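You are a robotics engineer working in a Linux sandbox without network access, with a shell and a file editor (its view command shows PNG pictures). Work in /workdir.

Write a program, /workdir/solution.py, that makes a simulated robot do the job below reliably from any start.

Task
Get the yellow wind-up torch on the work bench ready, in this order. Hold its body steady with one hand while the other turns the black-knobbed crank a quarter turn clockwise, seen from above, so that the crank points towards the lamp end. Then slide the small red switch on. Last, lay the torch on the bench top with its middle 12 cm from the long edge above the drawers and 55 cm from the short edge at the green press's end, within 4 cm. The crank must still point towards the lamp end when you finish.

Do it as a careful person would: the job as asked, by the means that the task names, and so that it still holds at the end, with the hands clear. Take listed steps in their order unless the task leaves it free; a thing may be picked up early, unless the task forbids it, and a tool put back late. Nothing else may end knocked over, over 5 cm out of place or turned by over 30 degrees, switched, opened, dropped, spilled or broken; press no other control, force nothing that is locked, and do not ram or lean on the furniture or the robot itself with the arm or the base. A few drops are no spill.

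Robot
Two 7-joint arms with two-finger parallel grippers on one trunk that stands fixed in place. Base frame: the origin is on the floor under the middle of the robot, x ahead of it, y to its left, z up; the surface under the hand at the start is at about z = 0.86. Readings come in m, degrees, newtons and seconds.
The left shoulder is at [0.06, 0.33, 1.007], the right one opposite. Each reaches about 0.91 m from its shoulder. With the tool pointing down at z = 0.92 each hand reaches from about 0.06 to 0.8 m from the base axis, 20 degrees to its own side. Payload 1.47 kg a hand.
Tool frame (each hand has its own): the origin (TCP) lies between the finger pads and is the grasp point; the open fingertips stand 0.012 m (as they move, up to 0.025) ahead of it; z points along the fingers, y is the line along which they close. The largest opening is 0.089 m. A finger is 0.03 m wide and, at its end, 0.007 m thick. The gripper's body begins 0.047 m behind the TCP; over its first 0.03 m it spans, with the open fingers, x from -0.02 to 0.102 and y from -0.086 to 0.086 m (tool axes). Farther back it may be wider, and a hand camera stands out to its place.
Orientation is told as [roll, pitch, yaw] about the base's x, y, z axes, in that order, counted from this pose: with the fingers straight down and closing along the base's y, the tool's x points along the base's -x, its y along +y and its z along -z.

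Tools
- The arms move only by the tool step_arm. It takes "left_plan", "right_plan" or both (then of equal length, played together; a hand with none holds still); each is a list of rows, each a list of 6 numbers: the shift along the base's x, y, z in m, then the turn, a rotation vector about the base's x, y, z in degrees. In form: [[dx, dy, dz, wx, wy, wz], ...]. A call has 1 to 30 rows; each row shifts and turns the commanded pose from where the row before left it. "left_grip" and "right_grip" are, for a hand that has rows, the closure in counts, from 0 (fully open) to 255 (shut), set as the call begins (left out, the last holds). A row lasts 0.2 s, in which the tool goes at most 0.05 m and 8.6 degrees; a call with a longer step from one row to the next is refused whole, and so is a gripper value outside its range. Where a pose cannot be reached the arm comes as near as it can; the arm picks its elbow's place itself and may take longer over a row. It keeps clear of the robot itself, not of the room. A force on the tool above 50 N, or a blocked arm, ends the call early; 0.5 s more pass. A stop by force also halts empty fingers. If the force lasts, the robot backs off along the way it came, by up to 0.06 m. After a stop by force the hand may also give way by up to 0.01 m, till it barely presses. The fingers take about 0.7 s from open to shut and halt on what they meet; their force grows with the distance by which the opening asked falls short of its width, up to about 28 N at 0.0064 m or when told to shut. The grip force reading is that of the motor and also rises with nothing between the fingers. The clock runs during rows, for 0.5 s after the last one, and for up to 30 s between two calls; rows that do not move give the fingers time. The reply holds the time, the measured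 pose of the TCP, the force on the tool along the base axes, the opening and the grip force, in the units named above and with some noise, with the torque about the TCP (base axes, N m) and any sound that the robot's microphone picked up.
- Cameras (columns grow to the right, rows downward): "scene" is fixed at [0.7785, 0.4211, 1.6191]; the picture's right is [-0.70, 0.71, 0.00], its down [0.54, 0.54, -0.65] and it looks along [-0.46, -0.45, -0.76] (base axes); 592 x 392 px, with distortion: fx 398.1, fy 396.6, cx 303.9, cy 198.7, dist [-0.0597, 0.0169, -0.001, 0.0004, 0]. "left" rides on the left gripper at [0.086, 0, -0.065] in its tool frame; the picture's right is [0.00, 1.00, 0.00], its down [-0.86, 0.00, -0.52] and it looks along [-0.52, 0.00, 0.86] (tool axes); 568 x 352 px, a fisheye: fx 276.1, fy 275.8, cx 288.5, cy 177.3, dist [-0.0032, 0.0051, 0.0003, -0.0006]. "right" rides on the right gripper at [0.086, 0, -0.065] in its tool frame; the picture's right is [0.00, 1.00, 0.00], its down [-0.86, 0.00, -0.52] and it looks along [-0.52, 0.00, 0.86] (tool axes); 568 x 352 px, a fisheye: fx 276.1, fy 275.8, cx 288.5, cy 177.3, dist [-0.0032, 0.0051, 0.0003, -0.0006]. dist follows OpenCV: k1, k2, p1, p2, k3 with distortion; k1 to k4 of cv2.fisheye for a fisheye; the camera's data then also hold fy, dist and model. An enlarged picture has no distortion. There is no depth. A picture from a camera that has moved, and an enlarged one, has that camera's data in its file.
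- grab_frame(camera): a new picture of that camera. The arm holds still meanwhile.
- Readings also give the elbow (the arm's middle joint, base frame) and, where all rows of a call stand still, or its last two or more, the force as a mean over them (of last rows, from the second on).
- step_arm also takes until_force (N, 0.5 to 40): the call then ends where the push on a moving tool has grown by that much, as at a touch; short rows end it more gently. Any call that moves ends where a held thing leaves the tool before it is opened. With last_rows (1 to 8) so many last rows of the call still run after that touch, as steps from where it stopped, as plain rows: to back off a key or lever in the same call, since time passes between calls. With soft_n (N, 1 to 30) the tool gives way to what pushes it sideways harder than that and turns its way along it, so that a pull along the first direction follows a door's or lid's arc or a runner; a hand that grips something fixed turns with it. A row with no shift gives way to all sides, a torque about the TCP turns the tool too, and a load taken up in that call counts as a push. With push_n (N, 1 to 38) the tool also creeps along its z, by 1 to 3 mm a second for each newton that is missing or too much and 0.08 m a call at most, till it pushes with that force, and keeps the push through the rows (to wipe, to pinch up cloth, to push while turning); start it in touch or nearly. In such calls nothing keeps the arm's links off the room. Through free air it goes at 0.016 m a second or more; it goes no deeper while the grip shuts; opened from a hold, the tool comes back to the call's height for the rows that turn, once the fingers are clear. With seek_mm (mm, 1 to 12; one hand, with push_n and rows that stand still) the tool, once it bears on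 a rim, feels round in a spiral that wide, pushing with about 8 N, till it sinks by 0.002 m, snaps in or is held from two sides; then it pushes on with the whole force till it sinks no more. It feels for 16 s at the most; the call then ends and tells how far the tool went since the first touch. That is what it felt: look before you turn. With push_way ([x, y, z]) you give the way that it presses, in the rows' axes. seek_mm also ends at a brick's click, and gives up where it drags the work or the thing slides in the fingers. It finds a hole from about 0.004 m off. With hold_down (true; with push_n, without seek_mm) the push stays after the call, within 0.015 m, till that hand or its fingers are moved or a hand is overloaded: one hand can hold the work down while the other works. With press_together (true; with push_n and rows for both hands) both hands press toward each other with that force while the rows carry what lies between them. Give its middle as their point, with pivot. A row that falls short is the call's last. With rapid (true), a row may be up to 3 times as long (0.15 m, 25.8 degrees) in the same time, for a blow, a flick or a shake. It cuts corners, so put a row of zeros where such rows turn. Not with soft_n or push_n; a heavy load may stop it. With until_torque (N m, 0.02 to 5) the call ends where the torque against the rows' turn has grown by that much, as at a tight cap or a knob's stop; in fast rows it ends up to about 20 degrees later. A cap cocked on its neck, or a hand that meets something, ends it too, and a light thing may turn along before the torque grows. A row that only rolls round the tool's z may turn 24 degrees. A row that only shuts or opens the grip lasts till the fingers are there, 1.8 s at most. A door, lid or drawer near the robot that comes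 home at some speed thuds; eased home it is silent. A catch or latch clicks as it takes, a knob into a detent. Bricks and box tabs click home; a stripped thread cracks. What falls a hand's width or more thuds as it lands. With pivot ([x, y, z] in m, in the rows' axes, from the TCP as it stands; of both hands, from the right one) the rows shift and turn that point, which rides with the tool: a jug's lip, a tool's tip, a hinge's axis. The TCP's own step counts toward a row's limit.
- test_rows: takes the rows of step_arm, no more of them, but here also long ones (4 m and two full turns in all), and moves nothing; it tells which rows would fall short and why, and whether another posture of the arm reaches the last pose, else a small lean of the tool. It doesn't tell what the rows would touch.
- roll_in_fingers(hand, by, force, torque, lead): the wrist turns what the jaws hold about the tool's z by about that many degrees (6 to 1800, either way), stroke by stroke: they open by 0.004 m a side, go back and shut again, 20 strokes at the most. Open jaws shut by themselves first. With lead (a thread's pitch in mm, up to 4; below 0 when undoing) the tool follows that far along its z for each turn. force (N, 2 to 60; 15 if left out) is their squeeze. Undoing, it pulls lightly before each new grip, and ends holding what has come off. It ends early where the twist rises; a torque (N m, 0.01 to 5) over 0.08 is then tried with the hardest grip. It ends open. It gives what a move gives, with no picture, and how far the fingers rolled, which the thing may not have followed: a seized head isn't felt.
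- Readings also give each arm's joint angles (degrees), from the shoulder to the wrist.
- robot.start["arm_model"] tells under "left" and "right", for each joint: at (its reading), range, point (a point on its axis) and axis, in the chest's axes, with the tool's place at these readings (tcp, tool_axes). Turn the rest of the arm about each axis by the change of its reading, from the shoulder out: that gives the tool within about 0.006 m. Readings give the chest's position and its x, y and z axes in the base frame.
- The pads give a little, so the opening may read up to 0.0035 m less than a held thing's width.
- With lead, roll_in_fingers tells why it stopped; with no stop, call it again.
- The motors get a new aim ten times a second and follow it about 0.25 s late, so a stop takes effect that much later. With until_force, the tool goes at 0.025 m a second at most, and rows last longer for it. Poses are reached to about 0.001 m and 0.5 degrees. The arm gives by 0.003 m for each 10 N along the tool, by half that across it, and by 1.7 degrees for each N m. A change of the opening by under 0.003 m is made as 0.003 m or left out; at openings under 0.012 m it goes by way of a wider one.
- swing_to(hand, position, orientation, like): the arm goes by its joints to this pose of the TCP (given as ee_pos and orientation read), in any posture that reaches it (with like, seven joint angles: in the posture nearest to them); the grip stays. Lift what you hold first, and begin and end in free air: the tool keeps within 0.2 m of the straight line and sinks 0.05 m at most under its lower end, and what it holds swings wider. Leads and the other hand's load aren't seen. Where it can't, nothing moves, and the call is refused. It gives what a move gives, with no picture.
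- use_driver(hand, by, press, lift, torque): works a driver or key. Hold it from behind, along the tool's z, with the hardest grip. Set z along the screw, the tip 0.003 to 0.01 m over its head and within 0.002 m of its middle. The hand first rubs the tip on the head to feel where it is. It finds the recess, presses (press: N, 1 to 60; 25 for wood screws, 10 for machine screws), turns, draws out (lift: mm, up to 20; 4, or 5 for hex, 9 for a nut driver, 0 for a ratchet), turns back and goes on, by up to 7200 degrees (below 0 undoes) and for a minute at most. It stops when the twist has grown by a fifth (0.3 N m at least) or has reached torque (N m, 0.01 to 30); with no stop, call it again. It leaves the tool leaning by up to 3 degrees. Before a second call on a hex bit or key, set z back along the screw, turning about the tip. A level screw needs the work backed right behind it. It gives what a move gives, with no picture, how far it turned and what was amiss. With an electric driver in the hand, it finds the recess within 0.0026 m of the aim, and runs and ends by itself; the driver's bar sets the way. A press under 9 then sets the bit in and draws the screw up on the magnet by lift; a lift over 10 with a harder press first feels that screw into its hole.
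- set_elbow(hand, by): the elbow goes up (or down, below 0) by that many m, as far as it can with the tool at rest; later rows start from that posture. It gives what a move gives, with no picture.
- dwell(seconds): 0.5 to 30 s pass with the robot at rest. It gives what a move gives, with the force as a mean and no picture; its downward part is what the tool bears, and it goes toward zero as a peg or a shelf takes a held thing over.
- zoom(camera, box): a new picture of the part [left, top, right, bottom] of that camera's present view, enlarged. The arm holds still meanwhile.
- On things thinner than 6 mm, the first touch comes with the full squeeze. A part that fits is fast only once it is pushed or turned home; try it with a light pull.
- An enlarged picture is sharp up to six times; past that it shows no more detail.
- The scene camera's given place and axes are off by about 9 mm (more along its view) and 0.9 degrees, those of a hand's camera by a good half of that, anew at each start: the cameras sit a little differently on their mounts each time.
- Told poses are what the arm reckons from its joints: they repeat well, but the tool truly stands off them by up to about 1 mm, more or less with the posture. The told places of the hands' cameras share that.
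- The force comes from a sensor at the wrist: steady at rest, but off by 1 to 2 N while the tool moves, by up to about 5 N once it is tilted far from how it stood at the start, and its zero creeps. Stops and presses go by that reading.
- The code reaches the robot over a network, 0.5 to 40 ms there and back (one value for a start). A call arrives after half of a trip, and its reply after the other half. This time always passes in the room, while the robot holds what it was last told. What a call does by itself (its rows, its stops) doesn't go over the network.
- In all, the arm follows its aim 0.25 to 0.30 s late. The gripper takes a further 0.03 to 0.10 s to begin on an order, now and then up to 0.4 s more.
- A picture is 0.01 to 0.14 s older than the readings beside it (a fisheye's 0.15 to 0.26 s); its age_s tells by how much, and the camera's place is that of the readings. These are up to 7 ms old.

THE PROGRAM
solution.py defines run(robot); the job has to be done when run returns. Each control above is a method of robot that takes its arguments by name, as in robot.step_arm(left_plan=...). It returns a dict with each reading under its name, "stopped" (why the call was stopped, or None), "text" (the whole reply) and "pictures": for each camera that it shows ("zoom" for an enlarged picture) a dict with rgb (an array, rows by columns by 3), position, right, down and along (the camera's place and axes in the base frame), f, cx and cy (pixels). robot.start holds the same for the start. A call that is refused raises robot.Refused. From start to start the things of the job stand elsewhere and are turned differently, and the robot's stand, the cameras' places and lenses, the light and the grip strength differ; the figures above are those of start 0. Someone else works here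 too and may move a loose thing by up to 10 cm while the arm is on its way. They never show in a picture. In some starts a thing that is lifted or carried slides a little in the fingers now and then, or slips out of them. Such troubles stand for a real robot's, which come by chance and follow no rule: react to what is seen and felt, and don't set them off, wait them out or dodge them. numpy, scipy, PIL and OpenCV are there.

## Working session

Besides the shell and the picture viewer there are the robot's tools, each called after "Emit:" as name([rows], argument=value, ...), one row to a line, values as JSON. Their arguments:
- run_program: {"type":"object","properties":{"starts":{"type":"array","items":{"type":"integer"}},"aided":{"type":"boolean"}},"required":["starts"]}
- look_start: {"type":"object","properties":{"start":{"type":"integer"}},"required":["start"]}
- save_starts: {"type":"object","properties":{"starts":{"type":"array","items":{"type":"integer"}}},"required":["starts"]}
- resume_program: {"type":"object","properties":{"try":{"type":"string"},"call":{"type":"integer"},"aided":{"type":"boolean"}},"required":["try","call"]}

Start 0 reads:
time_s: 0.0
left_ee_pos: [0.2853, 0.1463, 1.2638]
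left_orientation: [0.0, 0.0, 0.0]
left_ft_force: [0.0, 0.0, 0.0]
left_wrist_torque: [0.0, 0.0, 0.0]
left_width: 0.0888
left_grasp_force: 0.1
left_joint angles: [45.2, -22.7, -3.7, 88.1, -1.6, 114.7, -138.8]
left_elbow: [0.017, 0.3782, 1.2971]
right_ee_pos: [0.3666, -0.1351, 1.2399]
right_orientation: [0.0, 0.0, 0.0]
right_ft_force: [0.0, 0.0, 0.0]
right_wrist_torque: [0.0, 0.0, 0.0]
right_width: 0.0888
right_grasp_force: 0.0
right_joint angles: [59.2, -13.7, -20.6, 84.0, -5.1, 108.8, -142.4]
right_elbow: [0.065, -0.3582, 1.3029]
chest position: [0.0002, -0.0001, 1.007]
chest axes: [[1.0, -0.0002, 0.0], [0.0002, 1.0, 0.0], [0.0, 0.0, 1.0]]
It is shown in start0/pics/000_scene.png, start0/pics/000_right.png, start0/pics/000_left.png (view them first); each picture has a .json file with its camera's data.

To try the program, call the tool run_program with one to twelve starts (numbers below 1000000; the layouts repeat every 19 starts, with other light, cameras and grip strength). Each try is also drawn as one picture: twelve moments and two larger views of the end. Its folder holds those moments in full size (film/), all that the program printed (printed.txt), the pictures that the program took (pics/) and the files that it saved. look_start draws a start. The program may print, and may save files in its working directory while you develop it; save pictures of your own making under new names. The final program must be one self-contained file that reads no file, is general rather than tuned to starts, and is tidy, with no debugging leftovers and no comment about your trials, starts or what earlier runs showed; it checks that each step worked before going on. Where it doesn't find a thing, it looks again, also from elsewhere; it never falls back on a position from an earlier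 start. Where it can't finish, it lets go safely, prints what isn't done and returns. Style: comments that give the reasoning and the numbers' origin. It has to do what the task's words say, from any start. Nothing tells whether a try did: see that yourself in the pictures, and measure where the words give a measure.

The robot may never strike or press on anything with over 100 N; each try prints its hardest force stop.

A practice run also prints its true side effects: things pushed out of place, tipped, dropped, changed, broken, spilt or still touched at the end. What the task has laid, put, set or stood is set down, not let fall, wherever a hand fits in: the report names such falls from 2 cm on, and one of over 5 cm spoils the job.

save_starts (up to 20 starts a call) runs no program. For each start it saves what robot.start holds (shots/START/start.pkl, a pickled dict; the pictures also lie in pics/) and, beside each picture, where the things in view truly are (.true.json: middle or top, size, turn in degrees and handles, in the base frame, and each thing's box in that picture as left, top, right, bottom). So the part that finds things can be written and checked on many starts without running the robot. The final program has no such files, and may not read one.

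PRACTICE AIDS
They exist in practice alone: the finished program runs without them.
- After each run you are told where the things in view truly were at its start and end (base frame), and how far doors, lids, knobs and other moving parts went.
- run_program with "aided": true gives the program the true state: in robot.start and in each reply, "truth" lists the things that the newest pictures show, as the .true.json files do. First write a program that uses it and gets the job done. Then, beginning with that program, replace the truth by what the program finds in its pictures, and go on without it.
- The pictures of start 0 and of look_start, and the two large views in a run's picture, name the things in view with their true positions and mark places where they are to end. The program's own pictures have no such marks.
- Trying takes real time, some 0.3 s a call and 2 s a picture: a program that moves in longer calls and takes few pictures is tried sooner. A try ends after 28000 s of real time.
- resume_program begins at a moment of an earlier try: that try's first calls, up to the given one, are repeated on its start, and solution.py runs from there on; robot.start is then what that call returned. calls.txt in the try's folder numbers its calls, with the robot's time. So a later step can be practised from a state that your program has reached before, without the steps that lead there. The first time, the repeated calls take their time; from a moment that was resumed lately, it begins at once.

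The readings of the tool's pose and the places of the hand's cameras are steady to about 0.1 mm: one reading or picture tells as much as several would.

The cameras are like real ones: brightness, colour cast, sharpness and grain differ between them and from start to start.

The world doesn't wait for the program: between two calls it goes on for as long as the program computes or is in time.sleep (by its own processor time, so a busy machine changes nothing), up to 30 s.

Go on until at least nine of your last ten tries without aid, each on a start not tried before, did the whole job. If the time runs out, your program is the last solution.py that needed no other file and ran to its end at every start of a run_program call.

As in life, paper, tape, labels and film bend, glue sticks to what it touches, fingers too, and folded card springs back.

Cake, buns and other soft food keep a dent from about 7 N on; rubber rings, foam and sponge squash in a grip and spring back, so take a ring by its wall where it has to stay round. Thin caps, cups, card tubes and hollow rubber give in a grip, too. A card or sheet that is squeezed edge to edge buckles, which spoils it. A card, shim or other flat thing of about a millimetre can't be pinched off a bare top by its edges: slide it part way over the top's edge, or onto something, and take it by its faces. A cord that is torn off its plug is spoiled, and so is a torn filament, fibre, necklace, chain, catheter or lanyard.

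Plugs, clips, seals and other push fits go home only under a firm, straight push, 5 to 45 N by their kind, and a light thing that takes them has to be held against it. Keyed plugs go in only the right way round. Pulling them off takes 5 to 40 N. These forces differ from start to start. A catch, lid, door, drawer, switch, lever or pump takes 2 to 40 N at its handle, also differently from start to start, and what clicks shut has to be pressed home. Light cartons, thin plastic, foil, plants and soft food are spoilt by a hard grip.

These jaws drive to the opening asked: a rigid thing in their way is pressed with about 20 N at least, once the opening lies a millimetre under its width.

```bash
cd /workdir; ls -laR . | head -50; cat start0/pics/*.json; nproc; python3 -V; python3 -c "import cv2, scipy, numpy; print(cv2.__version__, scipy.__version__, numpy.__version__)"
```

```text
.:
total 16
drwxr-xr-x  4 agent agent 4096 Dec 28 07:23 .
drwxr-xr-x 22 root  root  4096 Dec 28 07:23 ..
drwxr-xr-x  2 agent agent 4096 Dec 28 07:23 pics
drwxr-xr-x  3 agent agent 4096 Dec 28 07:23 start0

./pics:
total 8
drwxr-xr-x 2 agent agent 4096 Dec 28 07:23 .
drwxr-xr-x 4 agent agent 4096 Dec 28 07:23 ..

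./start0:
total 12
drwxr-xr-x 3 agent agent 4096 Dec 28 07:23 .
drwxr-xr-x 4 agent agent 4096 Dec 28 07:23 ..
drwxr-xr-x 2 agent agent 4096 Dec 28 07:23 pics

./start0/pics:
total 928
drwxr-xr-x 2 agent agent   4096 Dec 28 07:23 .
drwxr-xr-x 3 agent agent   4096 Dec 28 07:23 ..
-rw-r--r-- 1 agent agent    272 Jan  1  1970 000_left.json
-rw-r--r-- 1 agent agent 300332 Jan  1  1970 000_left.png
-rw-r--r-- 1 agent agent    275 Jan  1  1970 000_right.json
-rw-r--r-- 1 agent agent 296253 Jan  1  1970 000_right.png
-rw-r--r-- 1 agent agent    276 Jan  1  1970 000_scene.json
-rw-r--r-- 1 agent agent 326939 Jan  1  1970 000_scene.png
{"position": [0.1981, 0.1464, 1.3281], "right": [-0.0013, 1.0, -0.0011], "down": [0.8559, 0.0016, 0.517], "along": [0.517, -0.0003, -0.8559], "f": 276.1, "cx": 288.5, "cy": 177.3, "fy": 275.8, "dist": [-0.0032, 0.0051, 0.0003, -0.0006], "model": "fisheye", "age_s": 0.216}{"position": [0.2804, -0.1362, 1.3066], "right": [-0.0005, 1.0, -0.0016], "down": [0.8555, 0.0013, 0.5179], "along": [0.5179, -0.0011, -0.8555], "f": 276.1, "cx": 288.5, "cy": 177.3, "fy": 275.8, "dist": [-0.0032, 0.0051, 0.0003, -0.0006], "model": "fisheye", "age_s": 0.243}{"position": [0.7785, 0.4211, 1.6191], "right": [-0.7016, 0.7126, 0.0], "down": [0.5439, 0.5355, -0.6461], "along": [-0.4604, -0.4533, -0.7632], "f": 398.1, "cx": 303.9, "cy": 198.7, "fy": 396.6, "dist": [-0.0597, 0.0169, -0.001, 0.0004, 0], "model": "radial", "age_s": 0.062}2
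Python 3.13.15
4.12.0 1.16.1 2.3.5
```

View /workdir/start0/pics/000_scene.png

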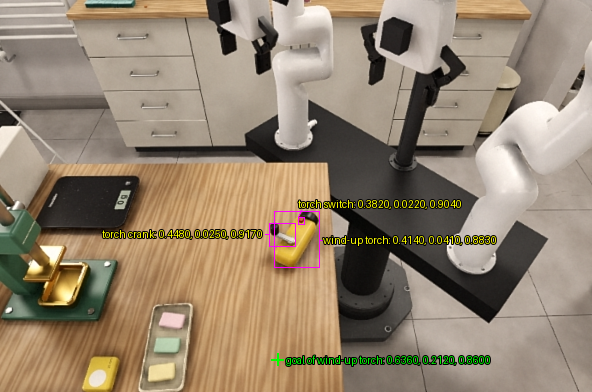

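View /workdir/start0/pics/000_right.png

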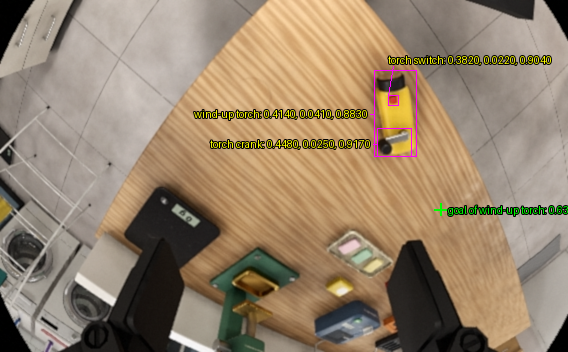

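View /workdir/start0/pics/000_left.png

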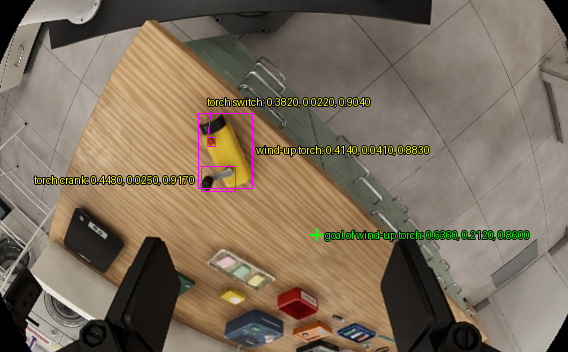

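Emit:
save_starts(starts=[0,1,2,3,4,5,6,7,8,9,10,11,12,13,14,15,16,17,18])

```text
shots/0: start.pkl, pics/000_scene.true.json, pics/000_right.true.json, pics/000_left.true.json
shots/1: start.pkl, pics/000_scene.true.json, pics/000_right.true.json, pics/000_left.true.json
shots/2: start.pkl, pics/000_scene.true.json, pics/000_right.true.json, pics/000_left.true.json
shots/3: start.pkl, pics/000_scene.true.json, pics/000_right.true.json, pics/000_left.true.json
shots/4: start.pkl, pics/000_scene.true.json, pics/000_right.true.json, pics/000_left.true.json
shots/5: start.pkl, pics/000_scene.true.json, pics/000_right.true.json, pics/000_left.true.json
shots/6: start.pkl, pics/000_scene.true.json, pics/000_right.true.json, pics/000_left.true.json
shots/7: start.pkl, pics/000_scene.true.json, pics/000_right.true.json, pics/000_left.true.json
shots/8: start.pkl, pics/000_scene.true.json, pics/000_right.true.json, pics/000_left.true.json
shots/9: start.pkl, pics/000_scene.true.json, pics/000_right.true.json, pics/000_left.true.json
shots/10: start.pkl, pics/000_scene.true.json, pics/000_right.true.json, pics/000_left.true.json
shots/11: start.pkl, pics/000_scene.true.json, pics/000_right.true.json, pics/000_left.true.json
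shots/12: start.pkl, pics/000_scene.true.json, pics/000_right.true.json, pics/000_left.true.json
shots/13: start.pkl, pics/000_scene.true.json, pics/000_right.true.json, pics/000_left.true.json
shots/14: start.pkl, pics/000_scene.true.json, pics/000_right.true.json, pics/000_left.true.json
shots/15: start.pkl, pics/000_scene.true.json, pics/000_right.true.json, pics/000_left.true.json
shots/16: start.pkl, pics/000_scene.true.json, pics/000_right.true.json, pics/000_left.true.json
shots/17: start.pkl, pics/000_scene.true.json, pics/000_right.true.json, pics/000_left.true.json
shots/18: start.pkl, pics/000_scene.true.json, pics/000_right.true.json, pics/000_left.true.json
```

```bash
cd /workdir; ls -R shots/0; cat shots/0/pics/*.true.json; python3 -c "
import pickle
s=pickle.load(open('shots/0/start.pkl','rb'))
for k,v in s.items():
    if k=='pictures':
        for c,p in v.items(): print(c,{a:(b if a!='rgb' else b.shape) for a,b in p.items()})
    else: print(k,v)
"
```

```text
shots/0:
pics
start.pkl

shots/0/pics:
000_left.json
000_left.png
000_left.true.json
000_right.json
000_right.png
000_right.true.json
000_scene.json
000_scene.png
000_scene.true.json
{"time_s": 0.0, "things": [{"name": "wind-up torch", "centre": [0.414, 0.041, 0.883], "size": [0.135, 0.052, 0.046], "yaw": 18.0, "tilt": 0, "foot_top_z": [0.86, 0.906], "box": [198, 113, 252, 188]}, {"name": "torch crank", "centre": [0.448, 0.025, 0.917], "handles": [[0.452, 0.011, 0.928]], "moves": "turns", "axis": [0.0, 0.0, -1.0], "pivot": [0.44, 0.049, 0.9], "now": 0.0, "shut_open": [0.0, 360.0], "box": [201, 166, 235, 191]}, {"name": "torch switch", "centre": [0.382, 0.022, 0.904], "handles": [[0.382, 0.022, 0.906]], "moves": "slides", "axis": [-0.31, 0.95, 0.0], "now": -0.0, "shut_open": [0.0, 0.012], "box":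 [207, 137, 215, 146]}, {"name": "bench top", "top": [0.958, 0.527, 0.86], "size": [1.8, 0.22], "yaw": 45.0}]}{"time_s": 0.0, "things": [{"name": "wind-up torch", "centre": [0.414, 0.041, 0.883], "size": [0.135, 0.052, 0.046], "yaw": 18.0, "tilt": 0, "foot_top_z": [0.86, 0.906], "box": [374, 70, 416, 156]}, {"name": "torch crank", "centre": [0.448, 0.025, 0.917], "handles": [[0.452, 0.011, 0.928]], "moves": "turns", "axis": [0.0, 0.0, -1.0], "pivot": [0.44, 0.049, 0.9], "now": 0.0, "shut_open": [0.0, 360.0], "box": [377, 128, 411, 156]}, {"name": "torch switch", "centre": [0.382, 0.022, 0.904], "handles": [[0.382, 0.022, 0.906]], "moves": "slides", "axis": [-0.31, 0.95, 0.0], "now": -0.0, "shut_open": [0.0, 0.012], "box": [388, 95, 398, 105]}, {"name": "bench top", "top": [0.958, 0.527, 0.86], "size": [1.8, 0.22], "yaw": 45.0}]}{"time_s": 0.0, "things": [{"name": "wind-up torch", "centre": [0.414, 0.041, 0.883], "size": [0.135, 0.052, 0.046], "yaw": 18.0, "tilt": 0, "foot_top_z": [0.86, 0.906], "box": [274, 211, 319, 267]}, {"name": "torch crank", "centre": [0.448, 0.025, 0.917], "handles": [[0.452, 0.011, 0.928]], "moves": "turns", "axis": [0.0, 0.0, -1.0], "pivot": [0.44, 0.049, 0.9], "now": 0.0, "shut_open": [0.0, 360.0], "box": [269, 223, 295, 246]}, {"name": "torch switch", "centre": [0.382, 0.022, 0.904], "handles": [[0.382, 0.022, 0.906]], "moves": "slides", "axis": [-0.31, 0.95, 0.0], "now": -0.0, "shut_open": [0.0, 0.012], "box": [298, 217, 304, 224]}, {"name": "bench top", "top": [0.958, 0.527, 0.86], "size": [1.8, 0.22], "yaw": 45.0}]}stopped None
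text time_s: 0.0
left_ee_pos: [0.2853, 0.1463, 1.2638]
left_orientation: [0.0, 0.0, 0.0]
left_ft_force: [0.0, 0.0, 0.0]
left_wrist_torque: [0.0, 0.0, 0.0]
left_width: 0.0888
left_grasp_force: 0.1
left_joint angles: [45.2, -22.7, -3.7, 88.1, -1.6, 114.7, -138.8]
left_elbow: [0.017, 0.3782, 1.2971]
right_ee_pos: [0.3666, -0.1351, 1.2399]
right_orientation: [0.0, 0.0, 0.0]
right_ft_force: [0.0, 0.0, 0.0]
right_wrist_torque: [0.0, 0.0, 0.0]
right_width: 0.0888
right_grasp_force: 0.0
right_joint angles: [59.2, -13.7, -20.6, 84.0, -5.1, 108.8, -142.4]
right_elbow: [0.065, -0.3582, 1.3029]
chest position: [0.0002, -0.0001, 1.007]
chest axes: [[1.0, -0.0002, 0.0], [0.0002, 1.0, 0.0], [0.0, 0.0, 1.0]]
time_s 0.0
left_ee_pos [0.2853, 0.1463, 1.2638]
left_orientation [0.0, 0.0, 0.0]
left_ft_force [0.0, 0.0, 0.0]
left_wrist_torque [0.0, 0.0, 0.0]
left_width 0.0888
left_grasp_force 0.1
left_joint angles [45.2, -22.7, -3.7, 88.1, -1.6, 114.7, -138.8]
left_elbow [0.017, 0.3782, 1.2971]
right_ee_pos [0.3666, -0.1351, 1.2399]
right_orientation [0.0, 0.0, 0.0]
right_ft_force [0.0, 0.0, 0.0]
right_wrist_torque [0.0, 0.0, 0.0]
right_width 0.0888
right_grasp_force 0.0
right_joint angles [59.2, -13.7, -20.6, 84.0, -5.1, 108.8, -142.4]
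right_elbow [0.065, -0.3582, 1.3029]
chest position [0.0002, -0.0001, 1.007]
chest axes [[1.0, -0.0002, 0.0], [0.0002, 1.0, 0.0], [0.0, 0.0, 1.0]]
scene {'position': array([0.7785, 0.4211, 1.6191]), 'right': array([-0.7016,  0.7126,  0.    ]), 'down': array([ 0.5439,  0.5355, -0.6461]), 'along': array([-0.4604, -0.4533, -0.7632]), 'f': 398.1, 'cx': 303.9, 'cy': 198.7, 'fy': 396.6, 'dist': array([-0.0597,  0.0169, -0.001 ,  0.0004,  0.    ]), 'model': 'radial', 'age_s': 0.062, 'rgb': (392, 592, 3)}
right {'position': array([ 0.2804, -0.1362,  1.3066]), 'right': array([-5.0e-04,  1.0e+00, -1.6e-03]), 'down': array([0.8555, 0.0013, 0.5179]), 'along': array([ 0.5179, -0.0011, -0.8555]), 'f': 276.1, 'cx': 288.5, 'cy': 177.3, 'fy': 275.8, 'dist': array([-0.0032,  0.0051,  0.0003, -0.0006]), 'model': 'fisheye', 'age_s': 0.243, 'rgb': (352, 568, 3)}
left {'position': array([0.1981, 0.1464, 1.3281]), 'right': array([-0.0013,  1.    , -0.0011]), 'down': array([0.8559, 0.0016, 0.517 ]), 'along': array([ 5.170e-01, -3.000e-04, -8.559e-01]), 'f': 276.1, 'cx': 288.5, 'cy': 177.3, 'fy': 275.8, 'dist': array([-0.0032,  0.0051,  0.0003, -0.0006]), 'model': 'fisheye', 'age_s': 0.216, 'rgb': (352, 568, 3)}
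arm_model {'left': {'at': [45.21, -22.75, -3.65, 88.06, -1.56, 114.66, -138.81], 'range': [[-175.0, 175.0], [-116.0, 118.0], [-175.0, 175.0], [-3.0, 181.0], [-175.0, 175.0], [-95.0, 178.0], [-175.0, 175.0]], 'point': [[0.06, 0.33, 0.0], [0.06, 0.33, 0.0], [-0.0198, 0.4104, 0.2702], [0.0166, 0.3785, 0.2905], [0.228, 0.1963, 0.5037], [0.228, 0.1963, 0.5037], [0.2851, 0.1463, 0.4066]], 'axis': [[0.0, 0.0, -1.0], [0.7097, 0.7045, 0.0], [0.2724, -0.2744, -0.9222], [0.6668, 0.7448, -0.0246], [-0.684, 0.5986, -0.4169], [0.6586, 0.7525, 0.0001], [0.0002, -0.0004, 1.0]], 'slides': [False, False, False, False, False, False, False], 'tcp': [0.2851, 0.1463, 0.2568], 'tool_axes': [[-1.0, 0.0, 0.0002], [0.0, 1.0, 0.0004], [-0.0002, 0.0004, -1.0]]}, 'right': {'at': [59.2, -13.72, -20.58, 83.99, -5.1, 108.79, -142.45], 'range': [[-175.0, 175.0], [-116.0, 118.0], [-175.0, 175.0], [-3.0, 181.0], [-175.0, 175.0], [-95.0, 178.0], [-175.0, 175.0]], 'point': [[0.06, -0.33, 0.0], [0.06, -0.33, 0.0], [0.0244, -0.3897, 0.2846], [0.0647, -0.3581, 0.2963], [0.3062, -0.1813, 0.4799], [0.3062, -0.1813, 0.4799], [0.3666, -0.135, 0.3829]], 'axis': [[0.0, 0.0, 1.0], [-0.859, 0.5121, 0.0], [-0.1215, -0.2038, 0.9714], [-0.6293, 0.7727, 0.0834], [0.7506, 0.5766, 0.3227], [-0.6089, 0.7932, -0.0007], [0.0009, -0.0002, -1.0]], 'slides': [False, False, False, False, False, False, False], 'tcp': [0.3667, -0.135, 0.2331], 'tool_axes': [[-1.0, 0.0007, -0.0009], [0.0007, 1.0, -0.0002], [0.0009, -0.0002, -1.0]]}}
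```

```bash
cd /workdir; mkdir -p dev view; cat > dev/survey.py <<'E'
import json,pickle,numpy as np,cv2
for i in range(19):
    s=pickle.load(open(f'shots/{i}/start.pkl','rb'))
    T={}
    seen={}
    for c in ['scene','left','right']:
        for t in json.load(open(f'shots/{i}/pics/000_{c}.true.json'))['things']:
            T[t['name']]=t; seen.setdefault(t['name'],[]).append(c[0])
    t=T['wind-up torch'];c=T.get('torch crank');w=T.get('torch switch');b=T.get('bench top')
    print(i,t['centre'],t['size'],t['yaw'],seen['wind-up torch'],'| crank',c and (c['handles'],c['pivot'],c['now']),'| sw',w and (w['centre'],w['axis'],w['shut_open']),'|',b and (b['top'],b['size'],b['yaw']), set(T)-{'wind-up torch','torch crank','torch switch','bench top'})
    print('     ',s['left_ee_pos'],s['right_ee_pos'],s['left_orientation'],s['pictures']['scene']['position'],s['chest position'])
for k,c in enumerate(['scene','left','right']):
    ims=[pickle.load(open(f'shots/{i}/start.pkl','rb'))['pictures'][c]['rgb'].copy() for i in range(19)]
    for i,im in enumerate(ims): cv2.putText(im,str(i),(10,30),0,1,(255,0,0),2)
    ims=[cv2.resize(im,(ims[0].shape[1],ims[0].shape[0])) for im in ims]
    ims.append(ims[0]*0);ims.append(ims[0]*0)
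    for part,(a,b) in enumerate([(0,9),(9,21)]):
        rows=[np.hstack(ims[j:j+3]) for j in range(a,b,3)]
        cv2.imwrite(f'view/{c}_{part}.png',np.vstack(rows)[...,::-1])
E
python3 dev/survey.py
```

```text
0 [0.414, 0.041, 0.883] [0.135, 0.052, 0.046] 18.0 ['s', 'l', 'r'] | crank ([[0.452, 0.011, 0.928]], [0.44, 0.049, 0.9], 0.0) | sw ([0.382, 0.022, 0.904], [-0.31, 0.95, 0.0], [0.0, 0.012]) | ([0.958, 0.527, 0.86], [1.8, 0.22], 45.0) set()
      [0.2853, 0.1463, 1.2638] [0.3666, -0.1351, 1.2399] [0.0, 0.0, 0.0] [0.7785 0.4211 1.6191] [0.0002, -0.0001, 1.007]
1 [0.476, 0.045, 0.883] [0.135, 0.052, 0.046] -132.0 ['s', 'l', 'r'] | crank ([[0.428, 0.051, 0.928]], [0.458, 0.025, 0.9], 0.0) | sw ([0.493, 0.077, 0.904], [0.75, -0.66, 0.0], [0.0, 0.012]) | ([0.958, 0.527, 0.86], [1.8, 0.22], 45.0) set()
      [0.3257, 0.2175, 1.1801] [0.3769, -0.1032, 1.2036] [0.0, 0.0, 0.0] [0.8807 0.1636 1.5873] [0.0002, 0.0, 1.0068]
2 [0.346, -0.084, 0.883] [0.135, 0.052, 0.046] 161.0 ['s', 'l', 'r'] | crank ([[0.333, -0.037, 0.928]], [0.32, -0.075, 0.9], 0.0) | sw ([0.382, -0.088, 0.904], [-0.33, -0.94, 0.0], [0.0, 0.012]) | ([0.958, 0.527, 0.86], [1.8, 0.22], 45.0) set()
      [0.3474, 0.1803, 1.2216] [0.3474, -0.1804, 1.259] [0.0, 0.0, 0.0] [0.8373 0.3362 1.6311] [0.0001, 0.0, 1.007]
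3 [0.421, 0.045, 0.883] [0.135, 0.052, 0.046] -136.0 ['s', 'l', 'r'] | crank ([[0.374, 0.054, 0.928]], [0.401, 0.026, 0.9], 0.0) | sw ([0.441, 0.075, 0.904], [0.7, -0.71, 0.0], [0.0, 0.012]) | ([0.923, 0.491, 0.86], [1.8, 0.22], 45.0) set()
      [0.3028, 0.2474, 1.2236] [0.388, -0.0565, 1.2522] [-0.1, 0.1, -0.2] [ 0.7273 -0.1863  1.6208] [-0.0, 0.0001, 1.0071]
4 [0.5, -0.007, 0.883] [0.135, 0.052, 0.046] -176.0 ['s', 'l', 'r'] | crank ([[0.469, 0.031, 0.928]], [0.472, -0.009, 0.9], 0.0) | sw ([0.534, 0.004, 0.904], [0.07, -1.0, 0.0], [0.0, 0.012]) | ([0.958, 0.527, 0.86], [1.8, 0.22], 45.0) set()
      [0.3273, 0.2144, 1.2237] [0.3837, -0.0785, 1.1772] [0.1, 0.0, 0.0] [0.7912 0.512  1.4971] [-0.0001, 0.0002, 1.0069]
5 [0.482, 0.088, 0.883] [0.135, 0.052, 0.046] -107.0 ['s', 'l', 'r'] | crank ([[0.435, 0.073, 0.928]], [0.474, 0.061, 0.9], 0.0) | sw ([0.484, 0.124, 0.904], [0.96, -0.29, 0.0], [0.0, 0.012]) | ([0.994, 0.491, 0.86], [1.8, 0.22], 45.0) set()
      [0.3205, 0.2247, 1.2405] [0.315, -0.0544, 1.2575] [0.0, 0.0, 0.0] [0.8397 0.6128 1.4402] [0.0001, -0.0001, 1.007]
6 [0.431, -0.032, 0.883] [0.135, 0.052, 0.046] -86.0 ['s', 'l', 'r'] | crank ([[0.393, -0.062, 0.928]], [0.433, -0.06, 0.9], 0.0) | sw ([0.421, 0.003, 0.904], [1.0, 0.06, 0.0], [0.0, 0.012]) | ([0.958, 0.527, 0.86], [1.8, 0.22], 45.0) set()
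      [0.3452, 0.1851, 1.2286] [0.3583, -0.1565, 1.2265] [-0.1, 0.0, 0.1] [0.916  0.364  1.5359] [0.0001, -0.0001, 1.0069]
7 [0.492, 0.021, 0.883] [0.135, 0.052, 0.046] -25.0 ['s', 'l', 'r'] | crank ([[0.501, -0.026, 0.928]], [0.517, 0.01, 0.9], 0.0) | sw ([0.457, 0.029, 0.904], [0.41, 0.91, 0.0], [0.0, 0.012]) | ([0.958, 0.456, 0.86], [1.8, 0.22], 45.0) set()
      [0.3684, 0.1333, 1.2482] [0.3471, -0.1814, 1.1744] [0.0, 0.0, 0.0] [ 0.8187 -0.4419  1.4673] [0.0, 0.0, 1.0068]
8 [0.327, -0.119, 0.883] [0.135, 0.052, 0.046] 113.0 ['s', 'l', 'r'] | crank ([[0.354, -0.079, 0.928]], [0.317, -0.094, 0.9], 0.0) | sw ([0.349, -0.149, 0.904], [-0.92, -0.39, 0.0], [0.0, 0.012]) | ([0.958, 0.456, 0.86], [1.8, 0.22], 45.0) set()
      [0.3808, 0.0921, 1.2237] [0.3386, -0.1966, 1.2659] [0.0, 0.0, 0.0] [ 0.8411 -0.0942  1.6699] [-0.0, -0.0, 1.0071]
9 [0.449, 0.03, 0.883] [0.135, 0.052, 0.046] 78.0 ['s', 'l', 'r'] | crank ([[0.494, 0.049, 0.928]], [0.454, 0.057, 0.9], 0.0) | sw ([0.45, -0.006, 0.904], [-0.98, 0.2, 0.0], [0.0, 0.012]) | ([0.958, 0.527, 0.86], [1.8, 0.22], 45.0) {'kitchen scale tare button'}
      [0.3419, 0.1913, 1.211] [0.3697, -0.13, 1.1705] [0.0, 0.0, 0.0] [0.8768 0.3725 1.5308] [0.0, 0.0001, 1.007]
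10 [0.388, -0.061, 0.883] [0.135, 0.052, 0.046] 66.0 ['s', 'l', 'r'] | crank ([[0.436, -0.052, 0.928]], [0.399, -0.036, 0.9], 0.0) | sw ([0.381, -0.097, 0.904], [-0.92, 0.4, 0.0], [0.0, 0.012]) | ([0.994, 0.562, 0.86], [1.8, 0.22], 45.0) set()
      [0.3105, 0.0798, 1.2607] [0.3522, -0.1707, 1.2088] [0.0, 0.0, 0.0] [1.352  0.2052 1.7277] [0.0, -0.0, 1.0071]
11 [0.319, -0.02, 0.883] [0.135, 0.052, 0.046] 29.0 ['s', 'l', 'r'] | crank ([[0.363, -0.041, 0.928]], [0.343, -0.006, 0.9], 0.0) | sw ([0.292, -0.044, 0.904], [-0.49, 0.87, 0.0], [0.0, 0.012]) | ([0.958, 0.527, 0.86], [1.8, 0.22], 45.0) {'kitchen scale tare button'}
      [0.3736, 0.1169, 1.2243] [0.3665, -0.1368, 1.1578] [0.0, 0.0, 0.0] [ 0.8522 -0.0696  1.6779] [0.0002, -0.0001, 1.007]
12 [0.427, -0.049, 0.883] [0.135, 0.052, 0.046] -48.0 ['s', 'l', 'r'] | crank ([[0.416, -0.096, 0.928]], [0.445, -0.069, 0.9], 0.0) | sw ([0.397, -0.028, 0.904], [0.74, 0.67, 0.0], [0.0, 0.012]) | ([0.958, 0.527, 0.86], [1.8, 0.22], 45.0) set()
      [0.3816, 0.0867, 1.2228] [0.3586, -0.1569, 1.2292] [0.0, 0.0, 0.0] [ 0.5132 -0.5468  1.6027] [-0.0, 0.0001, 1.007]
13 [0.314, -0.082, 0.883] [0.135, 0.052, 0.046] -19.0 ['s', 'l', 'r'] | crank ([[0.327, -0.129, 0.928]], [0.34, -0.092, 0.9], 0.0) | sw ([0.278, -0.078, 0.904], [0.33, 0.94, 0.0], [0.0, 0.012]) | ([0.923, 0.491, 0.86], [1.8, 0.22], 45.0) {'kitchen scale tare button'}
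      [0.3176, 0.0415, 1.1367] [0.315, -0.2324, 1.1955] [0.0, 0.1, 0.0] [-0.1159 -0.4057  1.5715] [-0.0, 0.0001, 1.007]
14 [0.473, 0.049, 0.883] [0.135, 0.052, 0.046] 49.0 ['s', 'l', 'r'] | crank ([[0.521, 0.044, 0.928]], [0.491, 0.07, 0.9], 0.0) | sw ([0.456, 0.017, 0.904], [-0.76, 0.65, 0.0], [0.0, 0.012]) | ([0.923, 0.491, 0.86], [1.8, 0.22], 45.0) set()
      [0.3297, 0.2107, 1.2035] [0.3686, -0.1314, 1.2159] [0.1, 0.0, -0.1] [ 0.8176 -0.1504  1.5968] [0.0002, -0.0, 1.0071]
15 [0.366, -0.123, 0.883] [0.135, 0.052, 0.046] 26.0 ['s', 'l', 'r'] | crank ([[0.408, -0.147, 0.928]], [0.391, -0.111, 0.9], 0.0) | sw ([0.338, -0.146, 0.904], [-0.44, 0.9, 0.0], [0.0, 0.012]) | ([0.958, 0.527, 0.86], [1.8, 0.22], 45.0) set()
      [0.384, 0.0815, 1.1979] [0.2961, -0.2557, 1.2118] [0.0, -0.2, 0.0] [ 0.9574 -0.0688  1.6303] [0.0001, -0.0001, 1.0069]
16 [0.342, -0.035, 0.883] [0.135, 0.052, 0.046] -163.0 ['s', 'l', 'r'] | crank ([[0.304, -0.005, 0.928]], [0.315, -0.043, 0.9], 0.0) | sw ([0.373, -0.017, 0.904], [0.29, -0.96, 0.0], [0.0, 0.012]) | ([0.923, 0.491, 0.86], [1.8, 0.22], 45.0) set()
      [0.3271, 0.2153, 1.2473] [0.374, -0.1153, 1.2228] [0.0, 0.0, 0.0] [0.8412 0.4936 1.4646] [-0.0002, -0.0001, 1.0071]
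17 [0.36, -0.086, 0.883] [0.135, 0.052, 0.046] -48.0 ['s', 'l', 'r'] | crank ([[0.349, -0.134, 0.928]], [0.378, -0.107, 0.9], 0.0) | sw ([0.33, -0.066, 0.904], [0.74, 0.67, 0.0], [0.0, 0.012]) | ([0.923, 0.491, 0.86], [1.8, 0.22], 45.0) set()
      [0.3123, 0.0703, 1.2629] [0.341, -0.1921, 1.2467] [0.0, 0.0, -0.1] [ 0.601  -0.6096  1.5202] [0.0001, -0.0002, 1.0071]
18 [0.478, 0.137, 0.883] [0.135, 0.052, 0.046] -100.0 ['s', 'l', 'r'] | crank ([[0.434, 0.117, 0.928]], [0.473, 0.11, 0.9], 0.0) | sw ([0.476, 0.174, 0.904], [0.98, -0.18, 0.0], [0.0, 0.012]) | ([0.958, 0.527, 0.86], [1.8, 0.22], 45.0) set()
      [0.2942, 0.2585, 1.2504] [0.319, -0.0285, 1.2092] [0.1, -0.2, -0.4] [0.9008 0.4262 1.5146] [0.0001, 0.0001, 1.0069]
```

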